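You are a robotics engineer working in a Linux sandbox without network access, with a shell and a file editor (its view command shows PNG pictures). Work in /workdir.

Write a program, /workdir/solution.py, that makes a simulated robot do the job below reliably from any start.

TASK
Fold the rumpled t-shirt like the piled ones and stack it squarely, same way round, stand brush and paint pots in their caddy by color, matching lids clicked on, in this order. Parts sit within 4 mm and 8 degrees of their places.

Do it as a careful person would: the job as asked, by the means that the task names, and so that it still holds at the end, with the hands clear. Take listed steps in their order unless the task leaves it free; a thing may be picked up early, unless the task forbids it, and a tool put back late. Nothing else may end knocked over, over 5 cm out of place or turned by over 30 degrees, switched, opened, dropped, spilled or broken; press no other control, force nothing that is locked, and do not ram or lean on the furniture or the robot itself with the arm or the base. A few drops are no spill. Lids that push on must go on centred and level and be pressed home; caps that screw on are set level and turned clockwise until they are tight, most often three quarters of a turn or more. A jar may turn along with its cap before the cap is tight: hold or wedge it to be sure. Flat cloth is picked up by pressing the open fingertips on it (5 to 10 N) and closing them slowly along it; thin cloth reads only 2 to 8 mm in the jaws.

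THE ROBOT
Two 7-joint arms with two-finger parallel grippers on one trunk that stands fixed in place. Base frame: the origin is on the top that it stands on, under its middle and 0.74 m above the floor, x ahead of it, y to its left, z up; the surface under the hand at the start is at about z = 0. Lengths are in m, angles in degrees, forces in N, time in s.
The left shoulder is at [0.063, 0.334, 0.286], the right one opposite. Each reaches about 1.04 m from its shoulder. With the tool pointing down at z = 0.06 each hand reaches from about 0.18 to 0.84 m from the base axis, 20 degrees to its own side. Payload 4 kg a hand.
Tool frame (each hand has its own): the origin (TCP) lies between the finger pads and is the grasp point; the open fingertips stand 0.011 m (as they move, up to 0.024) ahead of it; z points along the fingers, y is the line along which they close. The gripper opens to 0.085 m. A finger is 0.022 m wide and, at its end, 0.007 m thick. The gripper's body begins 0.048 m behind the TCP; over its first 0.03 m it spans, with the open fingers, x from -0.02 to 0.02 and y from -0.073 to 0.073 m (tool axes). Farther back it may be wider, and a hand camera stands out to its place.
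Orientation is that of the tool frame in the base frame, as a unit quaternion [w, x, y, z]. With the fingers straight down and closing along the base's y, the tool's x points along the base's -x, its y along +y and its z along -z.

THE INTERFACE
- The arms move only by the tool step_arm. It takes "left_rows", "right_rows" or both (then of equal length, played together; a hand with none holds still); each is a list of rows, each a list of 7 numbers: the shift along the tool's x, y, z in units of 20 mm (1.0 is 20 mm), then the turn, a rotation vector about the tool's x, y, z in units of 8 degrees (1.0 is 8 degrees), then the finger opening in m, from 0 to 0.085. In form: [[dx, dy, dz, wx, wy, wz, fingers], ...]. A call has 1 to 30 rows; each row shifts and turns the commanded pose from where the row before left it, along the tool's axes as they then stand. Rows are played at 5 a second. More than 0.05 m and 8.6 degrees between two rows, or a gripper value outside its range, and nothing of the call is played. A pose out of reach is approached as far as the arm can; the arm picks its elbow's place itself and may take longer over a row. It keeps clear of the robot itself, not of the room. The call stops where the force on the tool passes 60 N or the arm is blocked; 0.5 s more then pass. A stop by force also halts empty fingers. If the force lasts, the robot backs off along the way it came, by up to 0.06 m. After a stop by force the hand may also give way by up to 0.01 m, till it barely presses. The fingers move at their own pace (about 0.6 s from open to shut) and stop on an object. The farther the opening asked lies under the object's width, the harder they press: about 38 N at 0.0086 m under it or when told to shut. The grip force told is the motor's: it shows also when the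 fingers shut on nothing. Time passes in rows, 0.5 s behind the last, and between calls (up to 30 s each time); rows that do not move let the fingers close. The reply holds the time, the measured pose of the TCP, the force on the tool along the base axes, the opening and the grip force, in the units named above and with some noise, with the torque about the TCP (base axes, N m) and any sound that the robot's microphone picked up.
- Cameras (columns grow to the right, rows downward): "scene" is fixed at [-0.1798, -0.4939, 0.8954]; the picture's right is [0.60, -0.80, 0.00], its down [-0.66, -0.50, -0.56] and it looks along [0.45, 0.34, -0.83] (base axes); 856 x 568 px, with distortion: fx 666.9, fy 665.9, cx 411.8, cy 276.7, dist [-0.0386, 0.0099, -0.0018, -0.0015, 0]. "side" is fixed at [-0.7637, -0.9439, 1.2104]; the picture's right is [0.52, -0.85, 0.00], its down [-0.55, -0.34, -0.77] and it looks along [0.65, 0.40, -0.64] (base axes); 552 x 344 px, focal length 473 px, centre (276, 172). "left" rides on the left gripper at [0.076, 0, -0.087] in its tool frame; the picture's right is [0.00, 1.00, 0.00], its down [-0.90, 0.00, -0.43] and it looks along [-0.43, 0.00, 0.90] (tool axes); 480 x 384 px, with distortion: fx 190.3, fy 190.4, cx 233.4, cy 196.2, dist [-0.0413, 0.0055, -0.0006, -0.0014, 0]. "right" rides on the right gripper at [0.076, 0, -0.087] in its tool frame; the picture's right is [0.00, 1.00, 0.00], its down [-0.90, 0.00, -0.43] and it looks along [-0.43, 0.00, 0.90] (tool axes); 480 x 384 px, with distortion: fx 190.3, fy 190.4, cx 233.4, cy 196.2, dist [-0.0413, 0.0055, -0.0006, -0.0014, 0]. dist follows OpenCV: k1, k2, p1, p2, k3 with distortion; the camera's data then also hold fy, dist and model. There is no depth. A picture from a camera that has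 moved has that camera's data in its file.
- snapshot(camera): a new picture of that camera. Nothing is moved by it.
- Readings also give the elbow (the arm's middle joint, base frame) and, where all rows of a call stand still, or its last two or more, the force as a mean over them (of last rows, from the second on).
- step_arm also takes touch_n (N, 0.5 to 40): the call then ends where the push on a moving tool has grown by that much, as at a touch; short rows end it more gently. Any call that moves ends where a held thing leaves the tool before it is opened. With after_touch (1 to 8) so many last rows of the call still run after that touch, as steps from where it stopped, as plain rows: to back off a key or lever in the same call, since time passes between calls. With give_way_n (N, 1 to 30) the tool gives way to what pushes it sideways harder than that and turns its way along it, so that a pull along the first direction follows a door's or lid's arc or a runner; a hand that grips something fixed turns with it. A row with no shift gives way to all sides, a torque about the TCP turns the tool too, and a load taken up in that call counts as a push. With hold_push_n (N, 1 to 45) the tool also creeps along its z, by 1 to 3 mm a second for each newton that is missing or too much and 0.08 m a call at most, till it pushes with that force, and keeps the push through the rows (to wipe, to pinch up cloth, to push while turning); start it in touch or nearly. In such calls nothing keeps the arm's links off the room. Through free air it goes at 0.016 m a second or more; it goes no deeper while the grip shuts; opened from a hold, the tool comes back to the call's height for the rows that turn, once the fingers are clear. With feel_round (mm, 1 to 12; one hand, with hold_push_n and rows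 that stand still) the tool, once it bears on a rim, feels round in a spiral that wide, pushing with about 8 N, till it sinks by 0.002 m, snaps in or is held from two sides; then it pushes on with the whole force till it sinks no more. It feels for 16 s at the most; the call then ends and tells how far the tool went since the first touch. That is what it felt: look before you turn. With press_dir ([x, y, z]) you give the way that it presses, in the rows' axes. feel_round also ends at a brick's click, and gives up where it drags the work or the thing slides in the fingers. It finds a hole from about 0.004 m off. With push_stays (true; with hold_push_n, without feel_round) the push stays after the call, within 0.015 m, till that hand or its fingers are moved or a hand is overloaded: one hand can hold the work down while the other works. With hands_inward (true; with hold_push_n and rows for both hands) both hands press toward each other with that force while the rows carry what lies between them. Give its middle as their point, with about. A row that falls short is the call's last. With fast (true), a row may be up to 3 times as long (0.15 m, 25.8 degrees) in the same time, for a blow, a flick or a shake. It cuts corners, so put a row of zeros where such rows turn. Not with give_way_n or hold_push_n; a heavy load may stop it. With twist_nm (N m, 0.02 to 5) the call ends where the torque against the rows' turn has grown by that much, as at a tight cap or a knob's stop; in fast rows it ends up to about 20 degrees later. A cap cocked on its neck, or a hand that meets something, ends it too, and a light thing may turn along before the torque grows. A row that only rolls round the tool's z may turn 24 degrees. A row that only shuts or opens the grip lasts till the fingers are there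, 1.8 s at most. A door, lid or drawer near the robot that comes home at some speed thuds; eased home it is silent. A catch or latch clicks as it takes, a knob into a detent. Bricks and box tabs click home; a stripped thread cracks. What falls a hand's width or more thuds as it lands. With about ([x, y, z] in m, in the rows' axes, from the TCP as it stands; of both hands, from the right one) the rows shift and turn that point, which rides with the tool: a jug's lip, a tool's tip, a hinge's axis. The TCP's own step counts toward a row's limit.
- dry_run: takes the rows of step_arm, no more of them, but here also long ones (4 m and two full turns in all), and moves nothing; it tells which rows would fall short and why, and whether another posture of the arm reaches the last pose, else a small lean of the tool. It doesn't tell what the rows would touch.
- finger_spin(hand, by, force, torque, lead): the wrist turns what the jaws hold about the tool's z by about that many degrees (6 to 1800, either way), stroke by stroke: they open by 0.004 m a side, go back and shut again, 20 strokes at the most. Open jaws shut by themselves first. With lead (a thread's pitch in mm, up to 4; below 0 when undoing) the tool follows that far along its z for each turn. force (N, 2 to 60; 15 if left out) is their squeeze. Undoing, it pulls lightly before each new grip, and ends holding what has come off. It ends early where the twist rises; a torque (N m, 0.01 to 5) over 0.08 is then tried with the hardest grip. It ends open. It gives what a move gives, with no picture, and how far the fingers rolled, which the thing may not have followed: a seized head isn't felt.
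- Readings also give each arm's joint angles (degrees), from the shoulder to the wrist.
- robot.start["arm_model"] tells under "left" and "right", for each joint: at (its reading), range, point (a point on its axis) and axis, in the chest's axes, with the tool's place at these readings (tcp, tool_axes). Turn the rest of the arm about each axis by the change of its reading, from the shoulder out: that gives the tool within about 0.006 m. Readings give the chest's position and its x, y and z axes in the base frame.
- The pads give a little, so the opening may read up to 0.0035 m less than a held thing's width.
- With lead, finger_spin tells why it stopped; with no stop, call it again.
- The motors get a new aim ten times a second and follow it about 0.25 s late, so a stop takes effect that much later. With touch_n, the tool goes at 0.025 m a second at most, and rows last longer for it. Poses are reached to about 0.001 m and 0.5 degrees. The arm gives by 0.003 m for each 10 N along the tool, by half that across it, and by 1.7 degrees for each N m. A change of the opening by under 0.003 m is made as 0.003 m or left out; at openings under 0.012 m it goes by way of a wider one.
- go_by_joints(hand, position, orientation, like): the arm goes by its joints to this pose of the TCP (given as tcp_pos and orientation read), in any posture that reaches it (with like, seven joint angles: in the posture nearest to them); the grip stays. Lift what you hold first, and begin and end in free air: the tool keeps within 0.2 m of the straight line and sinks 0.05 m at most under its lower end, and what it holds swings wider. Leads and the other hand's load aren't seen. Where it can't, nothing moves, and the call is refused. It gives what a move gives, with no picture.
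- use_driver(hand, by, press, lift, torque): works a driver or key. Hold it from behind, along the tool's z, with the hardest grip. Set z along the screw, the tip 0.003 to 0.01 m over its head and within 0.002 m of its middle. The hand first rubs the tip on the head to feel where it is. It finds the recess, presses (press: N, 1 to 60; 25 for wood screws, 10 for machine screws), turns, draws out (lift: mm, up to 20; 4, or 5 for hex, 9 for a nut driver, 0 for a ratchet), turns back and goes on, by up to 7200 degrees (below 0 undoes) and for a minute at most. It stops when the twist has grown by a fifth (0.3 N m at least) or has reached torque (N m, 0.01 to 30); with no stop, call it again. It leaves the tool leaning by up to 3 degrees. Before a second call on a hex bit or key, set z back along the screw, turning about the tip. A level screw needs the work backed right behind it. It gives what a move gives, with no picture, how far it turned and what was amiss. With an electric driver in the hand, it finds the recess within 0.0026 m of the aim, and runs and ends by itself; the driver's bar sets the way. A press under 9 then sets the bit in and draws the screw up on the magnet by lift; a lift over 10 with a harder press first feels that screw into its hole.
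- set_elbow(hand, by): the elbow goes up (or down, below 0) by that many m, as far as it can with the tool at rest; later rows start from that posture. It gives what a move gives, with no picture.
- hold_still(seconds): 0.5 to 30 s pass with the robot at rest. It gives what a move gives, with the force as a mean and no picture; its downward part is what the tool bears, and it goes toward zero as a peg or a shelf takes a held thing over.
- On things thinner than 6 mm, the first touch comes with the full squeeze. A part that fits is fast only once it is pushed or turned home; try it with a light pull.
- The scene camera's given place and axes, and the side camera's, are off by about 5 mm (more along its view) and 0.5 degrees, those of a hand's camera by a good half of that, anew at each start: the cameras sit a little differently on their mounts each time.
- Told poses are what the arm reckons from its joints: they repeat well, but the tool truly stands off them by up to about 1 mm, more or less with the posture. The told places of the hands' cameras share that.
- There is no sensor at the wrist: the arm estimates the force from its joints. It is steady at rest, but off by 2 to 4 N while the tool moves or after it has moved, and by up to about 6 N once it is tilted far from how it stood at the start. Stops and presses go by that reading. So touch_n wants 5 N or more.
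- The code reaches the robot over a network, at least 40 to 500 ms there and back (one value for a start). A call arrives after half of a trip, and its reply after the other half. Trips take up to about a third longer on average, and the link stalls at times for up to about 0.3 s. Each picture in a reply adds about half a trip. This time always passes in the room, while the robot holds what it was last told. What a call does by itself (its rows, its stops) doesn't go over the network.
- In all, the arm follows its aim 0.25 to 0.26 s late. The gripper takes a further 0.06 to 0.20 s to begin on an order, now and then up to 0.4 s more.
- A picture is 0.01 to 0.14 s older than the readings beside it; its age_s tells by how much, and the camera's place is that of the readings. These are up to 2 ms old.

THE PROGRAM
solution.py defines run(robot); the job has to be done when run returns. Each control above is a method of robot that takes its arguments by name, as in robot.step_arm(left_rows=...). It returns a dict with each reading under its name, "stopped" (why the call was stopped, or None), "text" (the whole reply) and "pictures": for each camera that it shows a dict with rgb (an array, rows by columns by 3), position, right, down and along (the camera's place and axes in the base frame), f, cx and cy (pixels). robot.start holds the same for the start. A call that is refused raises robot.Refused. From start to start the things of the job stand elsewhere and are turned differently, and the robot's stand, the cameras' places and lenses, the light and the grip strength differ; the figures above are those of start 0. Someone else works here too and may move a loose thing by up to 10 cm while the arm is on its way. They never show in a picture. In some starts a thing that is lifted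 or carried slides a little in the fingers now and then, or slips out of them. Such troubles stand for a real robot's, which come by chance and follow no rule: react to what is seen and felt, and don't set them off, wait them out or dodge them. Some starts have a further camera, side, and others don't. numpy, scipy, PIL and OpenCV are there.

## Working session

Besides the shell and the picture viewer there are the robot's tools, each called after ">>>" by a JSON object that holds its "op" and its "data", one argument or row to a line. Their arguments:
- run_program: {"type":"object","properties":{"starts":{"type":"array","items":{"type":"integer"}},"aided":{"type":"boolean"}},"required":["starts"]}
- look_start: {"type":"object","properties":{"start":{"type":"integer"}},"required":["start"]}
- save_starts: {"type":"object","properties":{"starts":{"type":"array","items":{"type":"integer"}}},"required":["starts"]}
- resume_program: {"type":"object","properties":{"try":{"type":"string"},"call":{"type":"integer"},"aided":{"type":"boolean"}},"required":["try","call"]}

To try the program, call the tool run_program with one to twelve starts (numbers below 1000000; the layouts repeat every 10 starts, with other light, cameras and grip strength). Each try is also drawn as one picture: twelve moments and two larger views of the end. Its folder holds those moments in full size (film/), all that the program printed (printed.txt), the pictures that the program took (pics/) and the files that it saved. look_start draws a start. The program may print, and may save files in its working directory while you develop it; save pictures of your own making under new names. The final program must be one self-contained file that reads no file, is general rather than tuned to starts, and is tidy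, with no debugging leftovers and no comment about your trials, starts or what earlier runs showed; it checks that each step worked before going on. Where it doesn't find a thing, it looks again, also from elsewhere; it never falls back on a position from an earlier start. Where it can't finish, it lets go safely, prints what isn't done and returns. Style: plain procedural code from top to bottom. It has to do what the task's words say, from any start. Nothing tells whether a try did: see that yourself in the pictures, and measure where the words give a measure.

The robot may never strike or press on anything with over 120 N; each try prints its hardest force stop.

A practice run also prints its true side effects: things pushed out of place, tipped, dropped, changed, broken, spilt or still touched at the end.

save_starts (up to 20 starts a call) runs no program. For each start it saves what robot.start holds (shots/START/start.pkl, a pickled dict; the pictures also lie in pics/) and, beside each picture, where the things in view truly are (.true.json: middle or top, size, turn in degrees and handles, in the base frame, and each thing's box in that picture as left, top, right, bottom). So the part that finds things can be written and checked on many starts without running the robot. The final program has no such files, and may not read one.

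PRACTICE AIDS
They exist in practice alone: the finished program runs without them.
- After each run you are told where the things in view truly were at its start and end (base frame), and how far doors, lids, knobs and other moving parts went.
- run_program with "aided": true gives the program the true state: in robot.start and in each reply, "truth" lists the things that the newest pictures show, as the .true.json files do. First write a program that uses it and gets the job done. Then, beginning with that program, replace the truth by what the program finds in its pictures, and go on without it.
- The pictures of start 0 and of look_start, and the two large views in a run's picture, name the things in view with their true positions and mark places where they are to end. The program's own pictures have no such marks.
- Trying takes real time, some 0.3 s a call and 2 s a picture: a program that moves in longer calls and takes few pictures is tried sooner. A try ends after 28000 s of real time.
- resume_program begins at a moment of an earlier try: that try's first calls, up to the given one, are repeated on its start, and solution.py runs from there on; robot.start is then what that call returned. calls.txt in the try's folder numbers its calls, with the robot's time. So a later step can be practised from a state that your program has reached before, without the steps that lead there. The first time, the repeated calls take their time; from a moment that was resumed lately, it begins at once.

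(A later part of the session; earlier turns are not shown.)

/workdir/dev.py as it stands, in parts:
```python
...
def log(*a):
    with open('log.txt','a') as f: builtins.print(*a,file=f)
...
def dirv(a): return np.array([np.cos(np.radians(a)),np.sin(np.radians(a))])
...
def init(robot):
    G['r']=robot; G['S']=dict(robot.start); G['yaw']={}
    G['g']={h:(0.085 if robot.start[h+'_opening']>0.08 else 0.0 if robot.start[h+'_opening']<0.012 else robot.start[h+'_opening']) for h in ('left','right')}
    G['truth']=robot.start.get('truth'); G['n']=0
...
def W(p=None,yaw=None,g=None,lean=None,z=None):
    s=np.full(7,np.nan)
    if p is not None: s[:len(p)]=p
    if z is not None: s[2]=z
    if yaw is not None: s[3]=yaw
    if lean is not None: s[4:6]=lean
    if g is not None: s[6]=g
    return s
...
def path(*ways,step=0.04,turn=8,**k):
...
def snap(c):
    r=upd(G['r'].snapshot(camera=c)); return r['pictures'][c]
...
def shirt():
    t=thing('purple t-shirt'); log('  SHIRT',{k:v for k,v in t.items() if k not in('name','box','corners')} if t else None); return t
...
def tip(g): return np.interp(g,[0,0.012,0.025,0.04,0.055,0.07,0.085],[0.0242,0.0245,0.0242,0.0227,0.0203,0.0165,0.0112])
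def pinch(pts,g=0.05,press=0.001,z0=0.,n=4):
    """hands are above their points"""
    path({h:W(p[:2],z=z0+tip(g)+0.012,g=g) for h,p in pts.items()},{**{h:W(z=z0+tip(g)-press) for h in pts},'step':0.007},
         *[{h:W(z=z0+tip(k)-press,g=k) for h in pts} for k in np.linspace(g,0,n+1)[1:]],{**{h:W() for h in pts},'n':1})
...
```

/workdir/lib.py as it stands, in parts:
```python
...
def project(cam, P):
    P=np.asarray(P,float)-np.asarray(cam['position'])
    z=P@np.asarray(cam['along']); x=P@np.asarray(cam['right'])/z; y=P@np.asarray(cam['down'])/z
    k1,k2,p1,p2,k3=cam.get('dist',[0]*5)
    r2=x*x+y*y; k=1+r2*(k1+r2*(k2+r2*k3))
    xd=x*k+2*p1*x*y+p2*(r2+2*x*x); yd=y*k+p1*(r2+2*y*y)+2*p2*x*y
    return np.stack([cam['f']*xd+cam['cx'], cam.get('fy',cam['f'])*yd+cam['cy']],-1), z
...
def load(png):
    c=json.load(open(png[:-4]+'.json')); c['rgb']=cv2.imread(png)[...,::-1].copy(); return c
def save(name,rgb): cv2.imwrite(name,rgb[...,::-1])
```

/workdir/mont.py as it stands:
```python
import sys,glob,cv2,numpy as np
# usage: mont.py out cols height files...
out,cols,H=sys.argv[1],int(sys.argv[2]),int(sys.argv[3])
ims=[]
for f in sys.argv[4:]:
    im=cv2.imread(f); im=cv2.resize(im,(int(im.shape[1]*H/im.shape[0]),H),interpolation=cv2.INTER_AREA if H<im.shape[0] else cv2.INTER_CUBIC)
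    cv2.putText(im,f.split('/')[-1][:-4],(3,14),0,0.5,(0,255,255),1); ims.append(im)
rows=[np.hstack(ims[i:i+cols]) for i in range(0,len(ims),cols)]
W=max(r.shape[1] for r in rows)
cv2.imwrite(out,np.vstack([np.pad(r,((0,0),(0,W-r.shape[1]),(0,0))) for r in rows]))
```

>>> {"op": "run_program", "data": {
  "starts": [6],
  "aided": true
}}

```text
start 6: the program ran to its end; ended at 37 s after 21 calls; force stops 0; side effects: none; picture: runs/006_start6/film.png
truly, at the start (base frame, m): purple t-shirt middle [0.175, -0.134, 0.032], its own corners (two of the hem, then the upper outer ends) [[0.129, -0.216, 0.004], [0.197, -0.165, 0.001], [0.278, -0.132, 0.003], [0.088, -0.099, 0.009]], the middle of its top edge [0.2, -0.047, 0.01], 22% lying open; orange paint pot middle [0.4, -0.47, 0.028], turned -45.0 degrees; black paint pot middle [0.45, -0.521, 0.028], turned -45.0 degrees; green paint pot middle [0.349, -0.419, 0.028], turned -45.0 degrees; stencil brush middle [0.308, -0.562, 0.042], turned -45.0 degrees; orange pot lid middle [0.405, -0.572, 0.012], turned -45.0 degrees; black pot lid middle [0.298, -0.465, 0.012], turned -45.0 degrees; green pot lid middle [0.351, -0.518, 0.012], turned -45.0 degrees; paint caddy middle [0.463, -0.407, 0.018], turned -45.0 degrees; paint board middle [0.392, -0.477, 0.003], turned -45.0 degrees
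truly, at the end (base frame, m): purple t-shirt middle [0.436, 0.052, 0.008], its own corners (two of the hem, then the upper outer ends) [[0.21, 0.038, 0.002], [0.4, -0.173, 0.009], [0.64, -0.046, 0.014], [0.342, 0.261, 0.01]], the middle of its top edge [0.516, 0.121, 0.004], 78% lying open; orange paint pot middle [0.4, -0.47, 0.028], turned -45.0 degrees; black paint pot middle [0.45, -0.521, 0.028], turned -45.0 degrees; green paint pot middle [0.349, -0.419, 0.028], turned -45.0 degrees; stencil brush middle [0.308, -0.562, 0.042], turned -45.0 degrees; orange pot lid middle [0.405, -0.572, 0.012], turned -45.0 degrees; black pot lid middle [0.298, -0.465, 0.012], turned -45.0 degrees; green pot lid middle [0.351, -0.518, 0.012], turned -45.0 degrees; paint caddy middle [0.463, -0.407, 0.018], turned -45.0 degrees; paint board middle [0.392, -0.477, 0.003], turned -45.0 degrees
```

```bash
cd /workdir; cat runs/006_start6/log.txt | cut -c1-220; python3 mont.py v/m.png 3 380 $(ls runs/006_start6/pics/*.png | grep -v 000_ | sed -n '4,7p;9p;8p')
```

```text
  SHIRT {'centre': [0.175, -0.134, 0.032], 'top_z': 0.115, 'own_corners': [[0.129, -0.216, 0.004], [0.197, -0.165, 0.001], [0.278, -0.132, 0.003], [0.088, -0.099, 0.009]], 'lies_open': 0.22, 'neck': [0.2, -0.047, 0.01]}
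#1 t=5.2 rt=6 l [ 0.147 -0.098  0.25 ] y0 err [-1.  1.  0.] 0 F [-2.1, -3.2, 0.4] o 0.0503 0.0 q [72 21 -9 92  4 68 98]
#1 t=5.2 rt=6 r [ 0.419 -0.299  0.251] y180 err [-1.  1.  1.] 1 F [0.3, -1.0, -0.3] o 0.0503 0.1 q [  8  11   4 106  -1  64  -4]
#2 t=7.5 rt=4 l [ 0.1   -0.099  0.15 ] y0 err [0. 0. 0.] 0 F [-1.0, -2.9, 2.7] o 0.0503 0.1 q [ 79  27  -8 103   5  50  91]
#2 t=7.5 rt=4 r [ 0.268 -0.132  0.15 ] y180 err [ 0. -0.  0.] 0 F [1.3, 0.5, 0.3] o 0.0503 0.0 q [ 36  12  -9 128   3  41 -47]
#3 t=15.6 rt=73 l [ 0.1   -0.102  0.027] y0 err [ 0. -3.  4.] 0 F [-0.4, -4.9, 6.6] o 0.0059 5.7 q [ 80  40  -6 109   8  30  89]
#3 t=15.6 rt=73 r [ 0.269 -0.131  0.026] y180 err [1. 1. 2.] 0 F [1.3, 0.4, 5.4] o 0.0044 6.2 q [ 40  32  -4 136   9  12 -52]
#4 t=19.1 rt=36 l [0.135 0.037 0.417] y45 err [ 0.  1. -3.] 1 F [-2.0, -2.9, -1.4] o 0.0033 19.5 q [68 -1 -8 88  0 94 60]
#4 t=19.1 rt=36 r [ 0.395 -0.224  0.419] y225 err [-1.  2. -1.] 0 F [0.8, 1.5, -4.1] o 0.0044 5.9 q [11  5 -7 81  1 94 27]
  SHIRT {'centre': [0.259, -0.098, 0.302], 'top_z': 0.418, 'own_corners': [[0.173, -0.008, 0.116], [0.349, -0.207, 0.128], [0.401, -0.218, 0.403], [0.125, 0.026, 0.4]], 'lies_open': 0.21, 'neck': [0.295, -0.06, 0.328]}
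#7 t=20.7 rt=6 r [ 0.41  -0.24   0.419] y225 err [-0.  1.  1.] 0 F [0.2, 0.6, -1.5] o 0.0044 6.4 q [ 9  7 -6 79  1 94 30]
  SHIRT {'centre': [0.268, -0.105, 0.31], 'top_z': 0.418, 'own_corners': [[0.18, -0.017, 0.124], [0.356, -0.216, 0.135], [0.416, -0.233, 0.403], [0.125, 0.026, 0.4]], 'lies_open': 0.17, 'neck': [0.284, -0.083, 0.334]}
#10 t=23.6 rt=10 r [ 0.424 -0.255  0.418] y225 err [ 0. -0. -1.] 0 F [-0.8, 1.4, -1.0] o 0.0037 19.5 q [ 7  8 -5 77  1 94 33]
  SHIRT {'centre': [0.276, -0.112, 0.318], 'top_z': 0.418, 'own_corners': [[0.187, -0.024, 0.135], [0.362, -0.221, 0.141], [0.43, -0.248, 0.403], [0.125, 0.025, 0.4]], 'lies_open': 0.19, 'neck': [0.295, -0.089, 0.35]}
#13 t=28.9 rt=36 l [0.344 0.246 0.035] y45 err [-3. -1.  0.] 0 F [0.7, -5.2, 0.7] o 0.0033 20.4 q [ 20  30   5 135 -10  15 129]
#13 t=28.9 rt=36 r [ 0.636 -0.043  0.033] y225 err [-0. -1. -2.] 0 F [0.4, 2.6, -1.1] o 0.0037 19.9 q [25 61 -4 58  4 61 17]
  SHIRT {'centre': [0.433, 0.054, 0.008], 'top_z': 0.035, 'own_corners': [[0.209, 0.036, 0.002], [0.401, -0.172, 0.009], [0.641, -0.037, 0.017], [0.333, 0.235, 0.018]], 'lies_open': 0.76, 'neck': [0.507, 0.123, 0.002]}
#15 t=30.5 rt=11 l [0.343 0.248 0.035] y45 err [-1.  2. -1.] 0 F [0.6, -4.0, -0.2] o 0.0403 0.1 q [ 20  30   5 135 -10  15 130]
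#15 t=30.5 rt=11 r [ 0.637 -0.045  0.034] y225 err [ 1. -2.  2.] 0 F [2.6, -0.3, -1.2] o 0.0396 0.0 q [25 61 -4 58  4 62 17]
#16 t=34.1 rt=12 l [0.39  0.006 0.3  ] y45 err [ 1. -1. -0.] 0 F [0.6, -2.6, -2.1] o 0.0851 0.0 q [48 22  6 81 -2 78 93]
#16 t=34.1 rt=12 r [ 0.45  -0.401  0.299] y180 err [ 0. -1. -1.] 0 F [-0.2, 0.1, 0.4] o 0.0851 0.1 q [-4 13  9 94 -2 74 13]
  SHIRT {'centre': [0.436, 0.052, 0.008], 'top_z': 0.035, 'own_corners': [[0.21, 0.038, 0.002], [0.4, -0.173, 0.009], [0.64, -0.046, 0.014], [0.342, 0.261, 0.01]], 'lies_open': 0.78, 'neck': [0.516, 0.121, 0.004]}
#20 t=36.5 rt=2 l [ 0.368 -0.014  0.15 ] y45 err [ 1. -0.  1.] 0 F [-1.4, -4.8, 0.1] o 0.0851 0.1 q [ 34  32  -1  97 -23  57 114]
```

View /workdir/v/m.png

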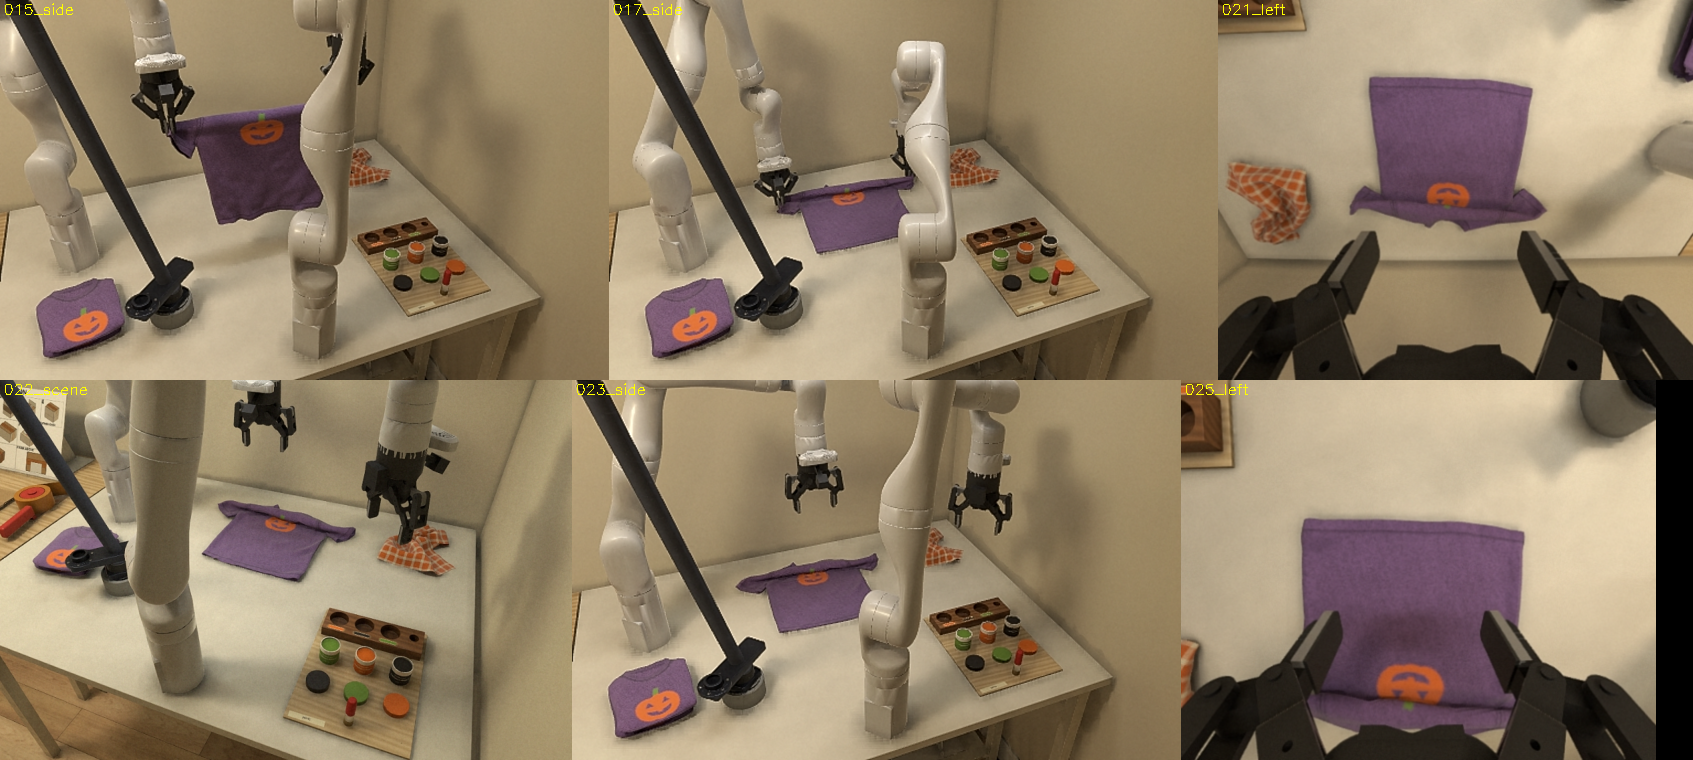

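```bash
cd /workdir; cat >> lib.py <<'EOF'
def rect(cam,c,ang,w,h,res=0.001,z=0.004):
    """top view centred on c, 'up' along heading ang"""
    up=np.array([np.cos(np.radians(ang)),np.sin(np.radians(ang))]); rt=np.array([up[1],-up[0]])
    a=(np.arange(int(w/res))-w/res/2)*res; b=(h/res/2-np.arange(int(h/res)))*res
    P=np.array(c[:2])+a[None,:,None]*rt+b[:,None,None]*up
    uv,d=project(cam,np.concatenate([P,np.full(P.shape[:2]+(1,),z)],-1)); uv[d<0.02]=-10
    return cv2.remap(cam['rgb'],uv[...,0].astype('f'),uv[...,1].astype('f'),cv2.INTER_CUBIC)
def ticks(im,res=0.001,step=0.05):
    im=im.copy(); H,W=im.shape[:2]; s=step/res
    for i in range(-20,21):
        for j in range(-20,21):
            cv2.drawMarker(im,(int(W/2+i*s),int(H/2+j*s)),(0,255,255),cv2.MARKER_CROSS,9 if i==0 or j==0 else 3)
    return im
EOF
python3 -c "
from lib import *
a=ticks(rect(load('runs/006_start6/pics/021_left.png'),[0.42,0.04],45,0.56,0.46))
b=ticks(rect(load('runs/006_start6/pics/022_scene.png'),[0.42,0.04],45,0.56,0.46))
c=ticks(rect(load('runs/005_start0/pics/041_left.png'),[-0.109,0.174],65,0.3,0.23,0.0005,0.04),0.0005)
save('v/m.png',np.hstack([a,b,c]))
"
```

```text
(no output)
```

View /workdir/v/m.png

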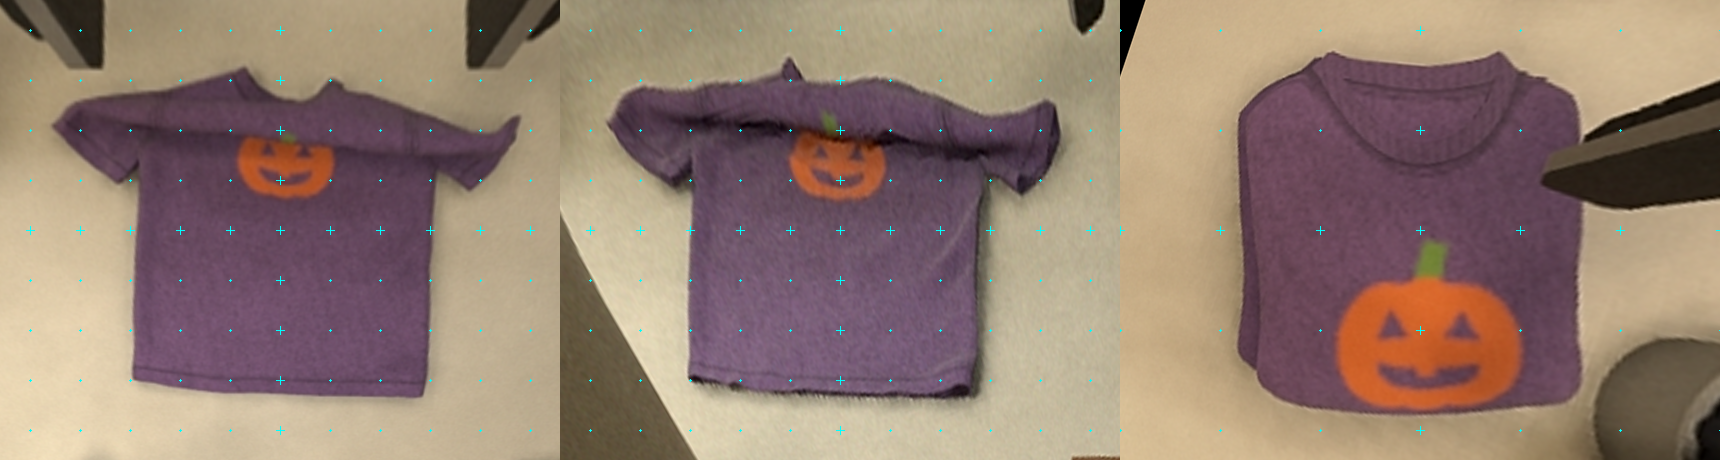

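```bash
cd /workdir; cat >> dev.py <<'EOF'
def uv(u,v,z=None):
    p=[(u+v)/2**.5,(v-u)/2**.5]
    return np.array(p if z is None else p+[z])
def touv(p): return np.array([(p[0]-p[1])/2**.5,(p[0]+p[1])/2**.5])
EOF
cat > solution.py <<'EOF'
import sys; sys.path.insert(0,'/workdir')
from dev import *
def run(robot):
    init(robot); snap('left')
    t=shirt(); a=np.array(t['own_corners'][0])[:2]; b=np.array(t['own_corners'][1])[:2]
    a=a+uv(0.015,0.015); b=b+uv(-0.015,0.015)
    path({'left':W([*a,0.12],45,0.05,lean=[0,0]),'right':W([*b,0.12],225,0.05)})
    pinch({'left':a,'right':b})
    d=np.linalg.norm(a-b)/2-0.005
    path({'left':W(uv(0.29-d,0.25,0.25)),'right':W(uv(0.29+d,0.25,0.25))},{'left':W(uv(0.29-d,0.14,0.42)),'right':W(uv(0.29+d,0.14,0.42))})
    snap('side');shirt()
    path({'left':W(uv(0.29-d,0.10,0.38)),'right':W(uv(0.29+d,0.10,0.38))},{'left':W(uv(0.29-d,0.47,0.032)),'right':W(uv(0.29+d,0.47,0.032))})
    path({'left':W(g=0.04),'right':W(g=0.04),'n':2},{'left':W(z=0.15),'right':W(z=0.15)},{'left':W(uv(0.29,0.33,0.3),45,0.085),'right':W([0.45,-0.4,0.3],200,0.085)})
    snap('left');snap('scene');shirt()
EOF
```

```text
(no output)
```

>>> {"op": "resume_program", "data": {
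  "try": "006_start6",
  "call": 21,
  "aided": true
}}

```text
start 6: the program ran to its end; ended at 60 s after 9 calls; force stops 0; side effects: none; picture: runs/007_start6/film.png
truly, at the start (base frame, m): purple t-shirt middle [0.175, -0.134, 0.032], its own corners (two of the hem, then the upper outer ends) [[0.129, -0.216, 0.004], [0.197, -0.165, 0.001], [0.278, -0.132, 0.003], [0.088, -0.099, 0.009]], the middle of its top edge [0.2, -0.047, 0.01], 22% lying open; orange paint pot middle [0.4, -0.47, 0.028], turned -45.0 degrees; black paint pot middle [0.45, -0.521, 0.028], turned -45.0 degrees; green paint pot middle [0.349, -0.419, 0.028], turned -45.0 degrees; stencil brush middle [0.308, -0.562, 0.042], turned -45.0 degrees; orange pot lid middle [0.405, -0.572, 0.012], turned -45.0 degrees; black pot lid middle [0.298, -0.465, 0.012], turned -45.0 degrees; green pot lid middle [0.351, -0.518, 0.012], turned -45.0 degrees; paint caddy middle [0.463, -0.407, 0.018], turned -45.0 degrees; paint board middle [0.392, -0.477, 0.003], turned -45.0 degrees
truly, at the end (base frame, m): purple t-shirt middle [0.438, 0.038, 0.005], its own corners (two of the hem, then the upper outer ends) [[0.442, 0.197, 0.006], [0.615, 0.02, 0.014], [0.514, -0.185, 0.007], [0.237, 0.14, 0.003]], the middle of its top edge [0.308, -0.076, 0.002], 84% lying open; orange paint pot middle [0.4, -0.47, 0.028], turned -45.0 degrees; black paint pot middle [0.45, -0.521, 0.028], turned -45.0 degrees; green paint pot middle [0.349, -0.419, 0.028], turned -45.0 degrees; stencil brush middle [0.308, -0.562, 0.042], turned -45.0 degrees; orange pot lid middle [0.405, -0.572, 0.012], turned -45.0 degrees; black pot lid middle [0.298, -0.465, 0.012], turned -45.0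 degrees; green pot lid middle [0.351, -0.518, 0.012], turned -45.0 degrees; paint caddy middle [0.463, -0.407, 0.018], turned -45.0 degrees; paint board middle [0.392, -0.477, 0.003], turned -45.0 degrees
```

```bash
cd /workdir; cat runs/007_start6/log.txt | cut -c1-220; cat runs/007_start6/calls.txt | tail -11; ls runs/007_start6/pics/*.png; python3 -c "
from lib import *
import glob
f=sorted(glob.glob('runs/007_start6/pics/*_left.png'))[-1]
a=ticks(rect(load(f),[0.42,0.02],45,0.56,0.5))
f=sorted(glob.glob('runs/007_start6/pics/*_scene.png'))[-1]
b=ticks(rect(load(f),[0.42,0.02],45,0.56,0.5))
c=cv2.resize(load(sorted(glob.glob('runs/007_start6/pics/*_side.png'))[-1])['rgb'][:,50:400],(508,500))
save('v/m.png',np.hstack([a,b,c]))
"
```

```text
  SHIRT {'centre': [0.436, 0.052, 0.008], 'top_z': 0.035, 'own_corners': [[0.21, 0.038, 0.002], [0.4, -0.173, 0.009], [0.64, -0.046, 0.014], [0.342, 0.261, 0.01]], 'lies_open': 0.78, 'neck': [0.516, 0.121, 0.004]}
#2 t=39.5 rt=2 l [0.231 0.038 0.12 ] y45 err [-0. -0.  0.] 0 F [-0.8, -2.2, -1.4] o 0.0503 0.0 q [ 66  20   8 122  -4  37  80]
#2 t=39.5 rt=2 r [ 0.398 -0.151  0.12 ] y225 err [-2.  1.  0.] 0 F [0.8, 0.7, -1.2] o 0.05 0.0 q [ 21  25  -8 114   5  41  12]
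#3 t=47.2 rt=47 l [0.234 0.035 0.026] y45 err [ 3. -3.  3.] 1 F [1.3, -4.8, 9.0] o 0.0059 5.6 q [ 62  34   3 127  -6  18  82]
#3 t=47.2 rt=47 r [ 0.399 -0.149  0.026] y225 err [-1.  3.  3.] 0 F [-2.9, 2.5, 7.9] o 0.0063 6.6 q [ 24  37  -6 118   8  25  10]
#4 t=50.3 rt=21 l [ 0.217 -0.022  0.415] y45 err [-1. -2. -5.] 1 F [2.2, -5.0, -0.2] o 0.0037 19.8 q [66 10  1 76  0 94 69]
#4 t=50.3 rt=21 r [ 0.391 -0.192  0.416] y225 err [ 1.  1. -4.] 0 F [-0.5, 1.5, -1.6] o 0.0033 20.0 q [17  6 -6 80  0 94 22]
  SHIRT {'centre': [0.315, -0.091, 0.23], 'top_z': 0.414, 'own_corners': [[0.209, -0.029, 0.39], [0.382, -0.202, 0.402], [0.401, -0.225, 0.119], [0.192, -0.015, 0.127]], 'lies_open': 0.19, 'neck': [0.314, -0.087, 0.053]}
#6 t=54.3 rt=29 l [0.452 0.213 0.033] y45 err [ 1. -1.  1.] 0 F [1.4, -5.7, -0.1] o 0.0037 20.0 q [ 22  38   9 114 -12  29 130]
#6 t=54.3 rt=29 r [0.623 0.041 0.033] y225 err [-1. -0.  1.] 0 F [-1.8, 2.4, -0.2] o 0.0033 19.6 q [31 66 -6 46  5 68 10]
#7 t=59.1 rt=14 l [0.438 0.029 0.299] y45 err [-0.  1. -1.] 0 F [-0.9, -3.0, 1.1] o 0.0847 0.0 q [ 45  24  11  77  -5  79 100]
#7 t=59.1 rt=14 r [ 0.45  -0.403  0.3  ] y200 err [ 0. -3.  0.] 0 F [1.4, -0.8, -1.9] o 0.0851 0.2 q [-9 13  3 93 -1 74 32]
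  SHIRT {'centre': [0.438, 0.038, 0.005], 'top_z': 0.025, 'own_corners': [[0.442, 0.197, 0.006], [0.615, 0.02, 0.014], [0.514, -0.185, 0.007], [0.237, 0.14, 0.003]], 'lies_open': 0.84, 'neck': [0.308, -0.076, 0.002]}
20 36.5 s step_arm
21 36.7 s snapshot
22 37.0 s snapshot
23 39.5 s step_arm
24 47.2 s step_arm
25 50.3 s step_arm
26 50.5 s snapshot
27 54.3 s step_arm
28 59.1 s step_arm
29 59.3 s snapshot
30 59.7 s snapshot
runs/007_start6/pics/027_left.png
runs/007_start6/pics/028_left.png
runs/007_start6/pics/034_side.png
runs/007_start6/pics/038_left.png
runs/007_start6/pics/039_scene.png
```

View /workdir/v/m.png

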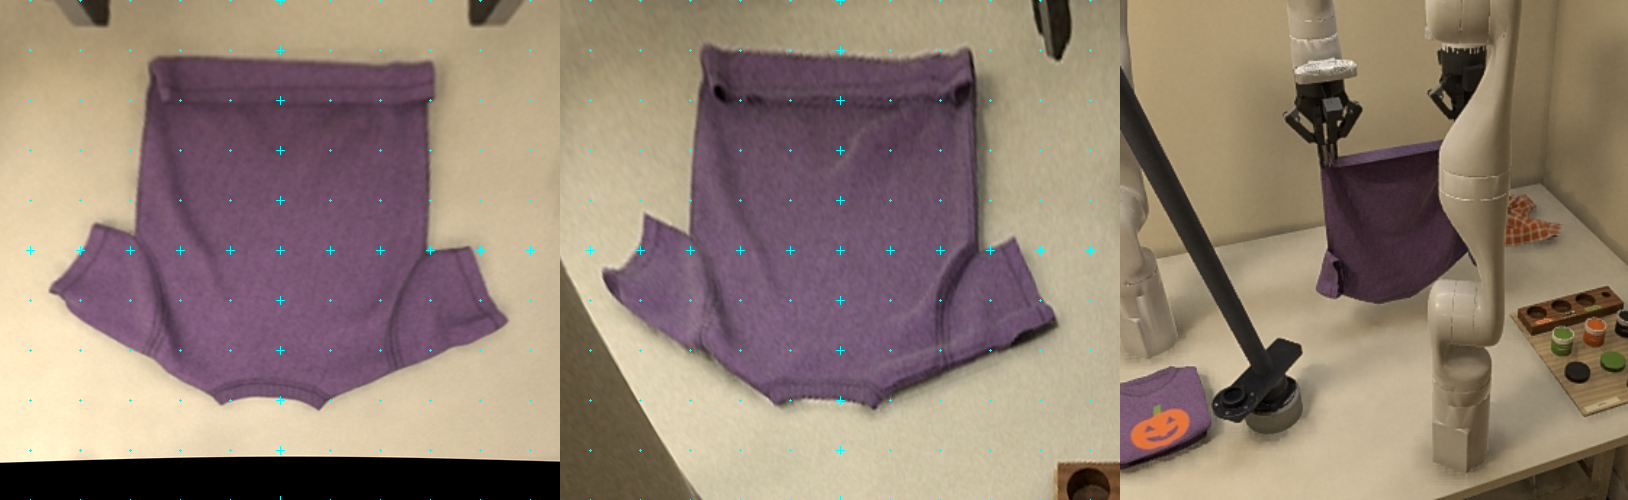

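```bash
cd /workdir; cat >> dev.py <<'EOF'
def runno(): return int(os.path.basename(os.getcwd()).split('_')[0])
def low(g,lean):
    t=np.radians(np.linalg.norm(lean)); return tip(g)*np.cos(t)+0.011*np.sin(t)
def pinch2(pts,g=0.03,press=0.001,z0=0.,n=3,lean=(0,0)):
    """pts: where the fingertips' lowest edge is to be"""
    lean=np.array(lean,float); t=np.radians(np.linalg.norm(lean)); d=lean/max(np.linalg.norm(lean),1e-9)
    def at(p,k,up): return [*(np.array(p[:2])-d*(tip(k)*np.sin(t)-0.011*np.cos(t)*(t>0.1))),z0+low(k,lean)+up]
    return path({h:W(at(p,g,0.012),g=g,lean=lean) for h,p in pts.items()},{**{h:W(at(p,g,-press)) for h,p in pts.items()},'step':0.007},
         *[{h:W(at(p,k,-press+0.0004*(i%2)),g=k) for h,p in pts.items()} for i,k in enumerate(list(np.linspace(g,0,n+1)[1:])+[0,0,0])])
EOF
cat > solution.py <<'EOF'
import sys; sys.path.insert(0,'/workdir')
from dev import *
def run(robot):
    init(robot); log('wall',time.time()); snap('left')
    t=shirt(); a=np.array(t['own_corners'][0])[:2]; b=np.array(t['own_corners'][1])[:2]
    k=runno()%2
    if k==0:
        a=a+uv(0.013,0.012); b=b+uv(-0.013,0.012)
        path({'left':W([*a,0.1],135,0.03,lean=[0,0]),'right':W([*b,0.1],135,0.03)})
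        pinch2({'left':a,'right':b}); end=-20*dirv(45)
    else:
        a=a+uv(0.012,0.008); b=b+uv(-0.012,0.008)
        path({'left':W([*a,0.1],45,0.035,lean=[0,0]),'right':W([*b,0.1],225,0.035)})
        pinch2({'left':a,'right':b},g=0.035,lean=25*dirv(45)); end=-25*dirv(45)
    d=np.linalg.norm(a-b)/2-0.003
    path({'left':W(z=0.06),'right':W(z=0.06),'n':3})
    snap('left');snap('right');snap('scene')
    path({'left':W(uv(0.29-d,0.25,0.25),lean=[0,0]),'right':W(uv(0.29+d,0.25,0.25),lean=[0,0])},{'left':W(uv(0.29-d,0.14,0.42)),'right':W(uv(0.29+d,0.14,0.42))},
    {'left':W(uv(0.29-d,0.07,0.38)),'right':W(uv(0.29+d,0.07,0.38))},{'left':W(uv(0.29-d,0.45,0.032),lean=end*0.5),'right':W(uv(0.29+d,0.45,0.032),lean=end*0.5)})
    path({'left':W(g=0.03),'right':W(g=0.03),'n':1},{'left':W(uv(0.29-d,0.47,0.07)),'right':W(uv(0.29+d,0.47,0.07))},{'left':W(uv(0.29,0.33,0.3),45,0.085,[0,0]),'right':W([0.45,-0.4,0.3],200,0.085,[0,0])})
    snap('left');shirt(); log('wall',time.time())
EOF
```

```text
(no output)
```

>>> {"op": "resume_program", "data": {
  "try": "006_start6",
  "call": 21,
  "aided": true
}}

```text
start 6: the program ran to its end; ended at 64 s after 10 calls; force stops 0; side effects: none; picture: runs/008_start6/film.png
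truly, at the start (base frame, m): purple t-shirt middle [0.175, -0.134, 0.032], its own corners (two of the hem, then the upper outer ends) [[0.129, -0.216, 0.004], [0.197, -0.165, 0.001], [0.278, -0.132, 0.003], [0.088, -0.099, 0.009]], the middle of its top edge [0.2, -0.047, 0.01], 22% lying open; orange paint pot middle [0.4, -0.47, 0.028], turned -45.0 degrees; black paint pot middle [0.45, -0.521, 0.028], turned -45.0 degrees; green paint pot middle [0.349, -0.419, 0.028], turned -45.0 degrees; stencil brush middle [0.308, -0.562, 0.042], turned -45.0 degrees; orange pot lid middle [0.405, -0.572, 0.012], turned -45.0 degrees; black pot lid middle [0.298, -0.465, 0.012], turned -45.0 degrees; green pot lid middle [0.351, -0.518, 0.012], turned -45.0 degrees; paint caddy middle [0.463, -0.407, 0.018], turned -45.0 degrees; paint board middle [0.392, -0.477, 0.003], turned -45.0 degrees
truly, at the end (base frame, m): purple t-shirt middle [0.405, -0.014, 0.005], its own corners (two of the hem, then the upper outer ends) [[0.44, 0.218, 0.02], [0.636, 0.025, 0.014], [0.482, -0.231, 0.002], [0.236, 0.006, 0.02]], the middle of its top edge [0.277, -0.135, 0.002], 92% lying open; orange paint pot middle [0.4, -0.47, 0.028], turned -45.0 degrees; black paint pot middle [0.45, -0.521, 0.028], turned -45.0 degrees; green paint pot middle [0.349, -0.419, 0.028], turned -45.0 degrees; stencil brush middle [0.308, -0.562, 0.042], turned -45.0 degrees; orange pot lid middle [0.405, -0.572, 0.012], turned -45.0 degrees; black pot lid middle [0.298, -0.465, 0.012], turned -45.0 degrees; green pot lid middle [0.351, -0.518, 0.012], turned -45.0 degrees; paint caddy middle [0.463, -0.407, 0.018], turned -45.0 degrees; paint board middle [0.392, -0.477, 0.003], turned -45.0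 degrees
```

>>> {"op": "resume_program", "data": {
  "try": "006_start6",
  "call": 21,
  "aided": true
}}

```text
start 6: the program ran to its end; ended at 60 s after 10 calls; force stops 0; side effects: none; picture: runs/009_start6/film.png
truly, at the start (base frame, m): purple t-shirt middle [0.175, -0.134, 0.032], its own corners (two of the hem, then the upper outer ends) [[0.129, -0.216, 0.004], [0.197, -0.165, 0.001], [0.278, -0.132, 0.003], [0.088, -0.099, 0.009]], the middle of its top edge [0.2, -0.047, 0.01], 22% lying open; orange paint pot middle [0.4, -0.47, 0.028], turned -45.0 degrees; black paint pot middle [0.45, -0.521, 0.028], turned -45.0 degrees; green paint pot middle [0.349, -0.419, 0.028], turned -45.0 degrees; stencil brush middle [0.308, -0.562, 0.042], turned -45.0 degrees; orange pot lid middle [0.405, -0.572, 0.012], turned -45.0 degrees; black pot lid middle [0.298, -0.465, 0.012], turned -45.0 degrees; green pot lid middle [0.351, -0.518, 0.012], turned -45.0 degrees; paint caddy middle [0.463, -0.407, 0.018], turned -45.0 degrees; paint board middle [0.392, -0.477, 0.003], turned -45.0 degrees
truly, at the end (base frame, m): purple t-shirt middle [0.403, -0.019, 0.006], its own corners (two of the hem, then the upper outer ends) [[0.411, 0.191, 0.015], [0.609, 0.02, 0.029], [0.485, -0.235, 0.01], [0.226, 0.003, 0.023]], the middle of its top edge [0.293, -0.131, 0.003], 83% lying open; orange paint pot middle [0.4, -0.47, 0.028], turned -45.0 degrees; black paint pot middle [0.45, -0.521, 0.028], turned -45.0 degrees; green paint pot middle [0.349, -0.419, 0.028], turned -45.0 degrees; stencil brush middle [0.308, -0.562, 0.042], turned -45.0 degrees; orange pot lid middle [0.405, -0.572, 0.012], turned -45.0 degrees;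 black pot lid middle [0.298, -0.465, 0.012], turned -45.0 degrees; green pot lid middle [0.351, -0.518, 0.012], turned -45.0 degrees; orange napkin middle [0.772, -0.183, 0.014], its own corners [[0.837, -0.192, 0.001], [0.817, -0.101, 0.004], [0.669, -0.202, 0.001], [0.808, -0.294, 0.001]], 34% lying open
```

```bash
cd /workdir; for r in 008 009; do cat runs/${r}_start6/log.txt | grep -v SHIRT| cut -c1-150; done; python3 -c "
from lib import *
import glob
o=[]
for r in ('008','009'):
    L=sorted(glob.glob(f'runs/{r}_start6/pics/*_left.png'))
    a=ticks(rect(load(L[-1]),[0.40,0.0],45,0.56,0.48))
    b=cv2.resize(load(L[-2])['rgb'][100:340,120:360],(480,480))
    c=cv2.resize(load(sorted(glob.glob(f'runs/{r}_start6/pics/*_right.png'))[-1])['rgb'][100:340,120:360],(480,480))
    o.append(np.hstack([a,b,c]))
save('v/m.png',np.vstack(o))
"
```

```text
wall 1798348277.7280784
#2 t=40.3 rt=3 l [0.228 0.037 0.1  ] y135 err [ 0. -0.  0.] 0 F [-1.4, -3.6, -0.9] o 0.0296 0.0 q [ 84  25  31 125 -22  36   8]
#2 t=40.3 rt=3 r [ 0.398 -0.154  0.101] y135 err [-1.  1.  1.] 0 F [0.6, 0.3, -1.3] o 0.03 0.0 q [ 33  27   8 116  -6  37 -66]
#3 t=49.0 rt=59 l [0.229 0.037 0.026] y135 err [ 2. -0.  3.] 1 F [1.5, -2.0, 7.0] o 0.0089 2.1 q [ 75  35  20 128 -32  21  16]
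#3 t=49.0 rt=59 r [ 0.401 -0.154  0.026] y135 err [2. 1. 3.] 0 F [1.3, -0.4, 4.0] o 0.0041 19.6 q [ 31  37   6 119  -8  24 -64]
#4 t=50.3 rt=11 l [0.228 0.037 0.057] y135 err [-2.  0. -3.] 0 F [-0.8, -1.9, -1.0] o 0.0044 15.0 q [ 79  31  25 127 -27  27  12]
#4 t=50.3 rt=11 r [ 0.399 -0.155  0.057] y135 err [-2. -1. -3.] 0 F [1.6, -0.6, -1.9] o 0.0041 19.7 q [ 32  32   7 118  -8  30 -65]
#8 t=57.8 rt=44 l [0.436 0.202 0.032] y135 err [ 2. -1. -1.] 0 F [0.7, -3.2, -0.8] o 0.0044 14.6 q [ 31  42  27 112 -39  44  68]
#8 t=57.8 rt=44 r [0.613 0.025 0.031] y135 err [ 0.  1. -1.] 0 F [2.7, -1.0, -0.2] o 0.0041 19.7 q [ 36  73  10  30  -7  87 -76]
#9 t=63.7 rt=16 l [0.438 0.028 0.3  ] y45 err [-0. -0.  0.] 0 F [0.6, -2.8, -1.3] o 0.0851 0.1 q [ 49  25  16  77  -7  80 102]
#9 t=63.7 rt=16 r [ 0.452 -0.401  0.298] y200 err [ 2. -1. -2.] 0 F [1.6, -0.2, -0.9] o 0.0851 0.1 q [-10  13   1  93   0  74  31]
wall 1798348422.4811578
wall 1798348451.8868372
#2 t=40.1 rt=3 l [0.224 0.035 0.1  ] y45 err [-0. -0.  0.] 0 F [0.0, -2.6, -0.6] o 0.0348 0.0 q [ 68  23   9 124  -6  33  80]
#2 t=40.1 rt=3 r [ 0.396 -0.159  0.101] y225 err [-1.  0.  1.] 0 F [-0.1, 0.9, -1.7] o 0.0352 0.0 q [ 21  27  -8 116   6  37  13]
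#3 t=48.6 rt=39 l [0.226 0.033 0.028] y45 err [ 2. -2.  2.] 1 F [2.6, -2.7, 9.3] o 0.0052 3.8 q [ 97  43  25 118   8  35  51]
#3 t=48.6 rt=39 r [ 0.397 -0.158  0.028] y225 err [-0.  1.  2.] 0 F [-2.3, 2.5, 4.3] o 0.0048 4.6 q [  5  38 -17 142   5 -22  24]
#4 t=49.9 rt=10 l [0.225 0.035 0.057] y45 err [-1.  2. -3.] 0 F [0.1, -3.2, -1.8] o 0.0044 3.2 q [ 97  39  25 117   9  40  52]
#4 t=49.9 rt=10 r [ 0.397 -0.159  0.058] y225 err [ 1. -1. -2.] 0 F [-0.1, 1.6, -2.9] o 0.0041 3.3 q [  3  32 -19 141   6 -14  22]
#8 t=57.9 rt=46 l [0.432 0.204 0.031] y45 err [-1.  2. -1.] 0 F [0.8, -3.9, -0.3] o 0.0044 2.6 q [ 22  41  18 111 -34  43 155]
#8 t=57.9 rt=46 r [0.614 0.024 0.031] y225 err [ 0.  0. -1.] 0 F [1.8, -0.7, 0.4] o 0.0041 3.1 q [ 32  78 -10  19  12  95  10]
#9 t=60.0 rt=12 l [0.447 0.217 0.071] y45 err [   9.  189. -229.] 13 F [-1.0, -4.0, -1.1] o 0.0303 0.1 q [ 22  37  20 107 -29  50 152]
#9 t=60.0 rt=12 r [0.621 0.031 0.056] y225 err [ 171.  431. -244.] 28 F [0.5, -0.6, -1.9] o 0.03 0.0 q [ 34  84  -9   2  12 106  12]
  TXT ['right hand out of reach, approached as far as the arm can: row 3 (row 3: joint 4 at its end (1 is at the shoulder); short by 0.017 m and 0.0 d
wall 1798348574.4571
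```

View /workdir/v/m.png

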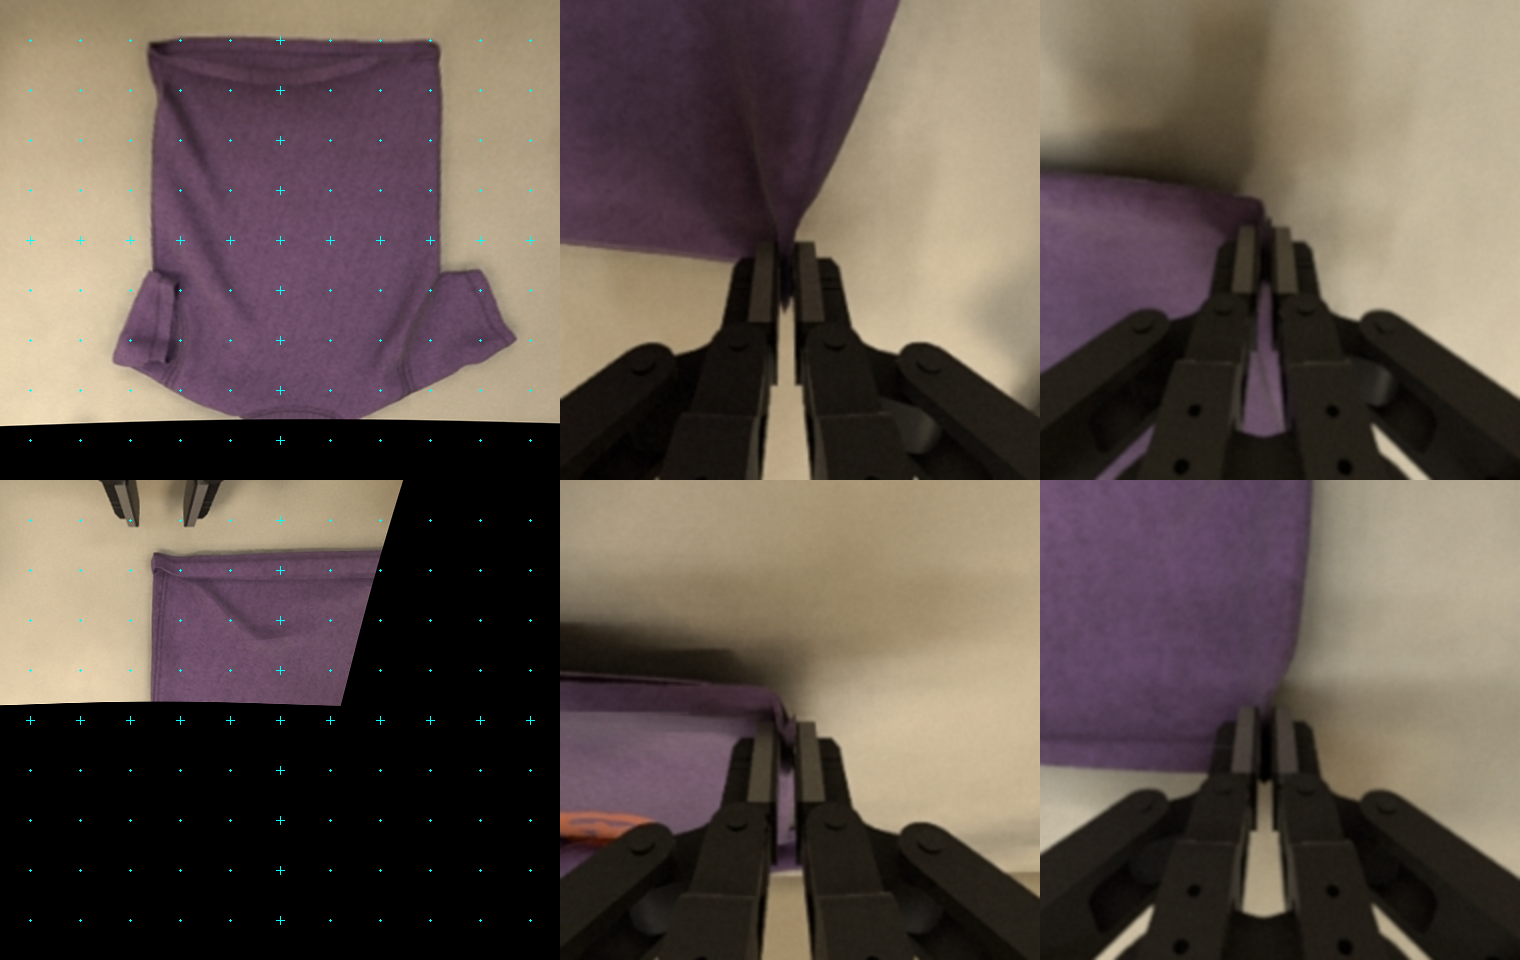

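```bash
cd /workdir; cat >> dev.py <<'EOF'
def pinch3(pts,g=0.03,press=0.001,z0=0.):
    return path({h:W(p[:2],z=z0+tip(g)+0.012,g=g) for h,p in pts.items()},{**{h:W(z=z0+tip(g)-press) for h in pts},'step':0.007},
         {**{h:W(z=z0+0.0243-press,g=0) for h in pts},'n':1})
def arc(moves,lean=(0,0),n=10,hf=0.7,zend=0.012,z0=0.):
    ways=[]
    for t in np.linspace(0,1,n+1)[1:]:
        w={}
        for h,(a,b) in moves.items():
            r=np.linalg.norm(b-a)/2; s=(1-np.cos(np.pi*t))/2; L=np.array(lean,float)*t; la=np.radians(np.linalg.norm(L)); d=L/max(np.linalg.norm(L),1e-9)
            w[h]=W([*(a+(b-a)*s-d*0.024*np.sin(la)),z0+hf*r*np.sin(np.pi*t)+zend*t+0.024*np.cos(la)],lean=L)
        ways.append(w)
    return ways
EOF
cat > solution.py <<'EOF'
import sys; sys.path.insert(0,'/workdir')
from dev import *
def run(robot):
    init(robot); log('wall',time.time())
    c=0.2995; f=c+0.087
    a=uv(0.432,0.465); b=uv(0.502,0.192)
    path({'left':W([*a,0.1],45,0.03),'right':W([*b,0.1],225,0.03)})
    pinch3({'left':a,'right':b})
    path(*arc({'left':(a,uv(2*f-0.432-0.01,0.465)),'right':(b,uv(2*f-0.502-0.01,0.192))},lean=25*dirv(-45)))
    snap('scene')
    path({'left':W(g=0.025),'right':W(g=0.025)},{'left':W(z=0.1,lean=[0,0]),'right':W(z=0.1,lean=[0,0])})
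    f=c-0.087
    a=uv(0.167,0.465); b=uv(0.132,0.175)
    path({'left':W([*a,0.1],45,0.03),'right':W([*b,0.1],225,0.03)})
    snap('scene')
    pinch3({'left':a,'right':b})
    path(*arc({'left':(a,uv(2*f-0.167+0.01,0.465)),'right':(b,uv(2*f-0.132+0.01,0.175))}))
    path({'left':W(g=0.025),'right':W(g=0.025)},{'left':W(z=0.1,lean=[0,0]),'right':W(z=0.1,lean=[0,0])},{'left':W(uv(0.29,0.3,0.3),45,0.085,[0,0]),'right':W([0.45,-0.4,0.3],200,0.085,[0,0])})
    snap('left');snap('scene');shirt(); log('wall',time.time())
EOF
```

```text
(no output)
```

>>> {"op": "resume_program", "data": {
  "try": "008_start6",
  "call": 31,
  "aided": true
}}

```text
start 6: the program ran to its end; ended at 91 s after 12 calls; force stops 0; side effects: none; picture: runs/010_start6/film.png
truly, at the start (base frame, m): purple t-shirt middle [0.175, -0.134, 0.032], its own corners (two of the hem, then the upper outer ends) [[0.129, -0.216, 0.004], [0.197, -0.165, 0.001], [0.278, -0.132, 0.003], [0.088, -0.099, 0.009]], the middle of its top edge [0.2, -0.047, 0.01], 22% lying open; orange paint pot middle [0.4, -0.47, 0.028], turned -45.0 degrees; black paint pot middle [0.45, -0.521, 0.028], turned -45.0 degrees; green paint pot middle [0.349, -0.419, 0.028], turned -45.0 degrees; stencil brush middle [0.308, -0.562, 0.042], turned -45.0 degrees; orange pot lid middle [0.405, -0.572, 0.012], turned -45.0 degrees; black pot lid middle [0.298, -0.465, 0.012], turned -45.0 degrees; green pot lid middle [0.351, -0.518, 0.012], turned -45.0 degrees; paint caddy middle [0.463, -0.407, 0.018], turned -45.0 degrees; paint board middle [0.392, -0.477, 0.003], turned -45.0 degrees
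truly, at the end (base frame, m): purple t-shirt middle [0.404, -0.008, 0.009], its own corners (two of the hem, then the upper outer ends) [[0.536, 0.134, 0.016], [0.561, 0.1, 0.005], [0.312, -0.048, 0.015], [0.323, -0.095, 0.011]], the middle of its top edge [0.273, -0.126, 0.002], 51% lying open; orange paint pot middle [0.4, -0.47, 0.028], turned -45.0 degrees; black paint pot middle [0.45, -0.521, 0.028], turned -45.0 degrees; green paint pot middle [0.349, -0.419, 0.028], turned -45.0 degrees; stencil brush middle [0.308, -0.562, 0.042], turned -45.0 degrees; orange pot lid middle [0.405, -0.572, 0.012], turned -45.0 degrees; black pot lid middle [0.298, -0.465, 0.012], turned -45.0 degrees; green pot lid middle [0.351, -0.518, 0.012], turned -45.0 degrees; paint caddy middle [0.463, -0.407, 0.018], turned -45.0 degrees; paint board middle [0.392, -0.477, 0.003], turned -45.0 degrees
```

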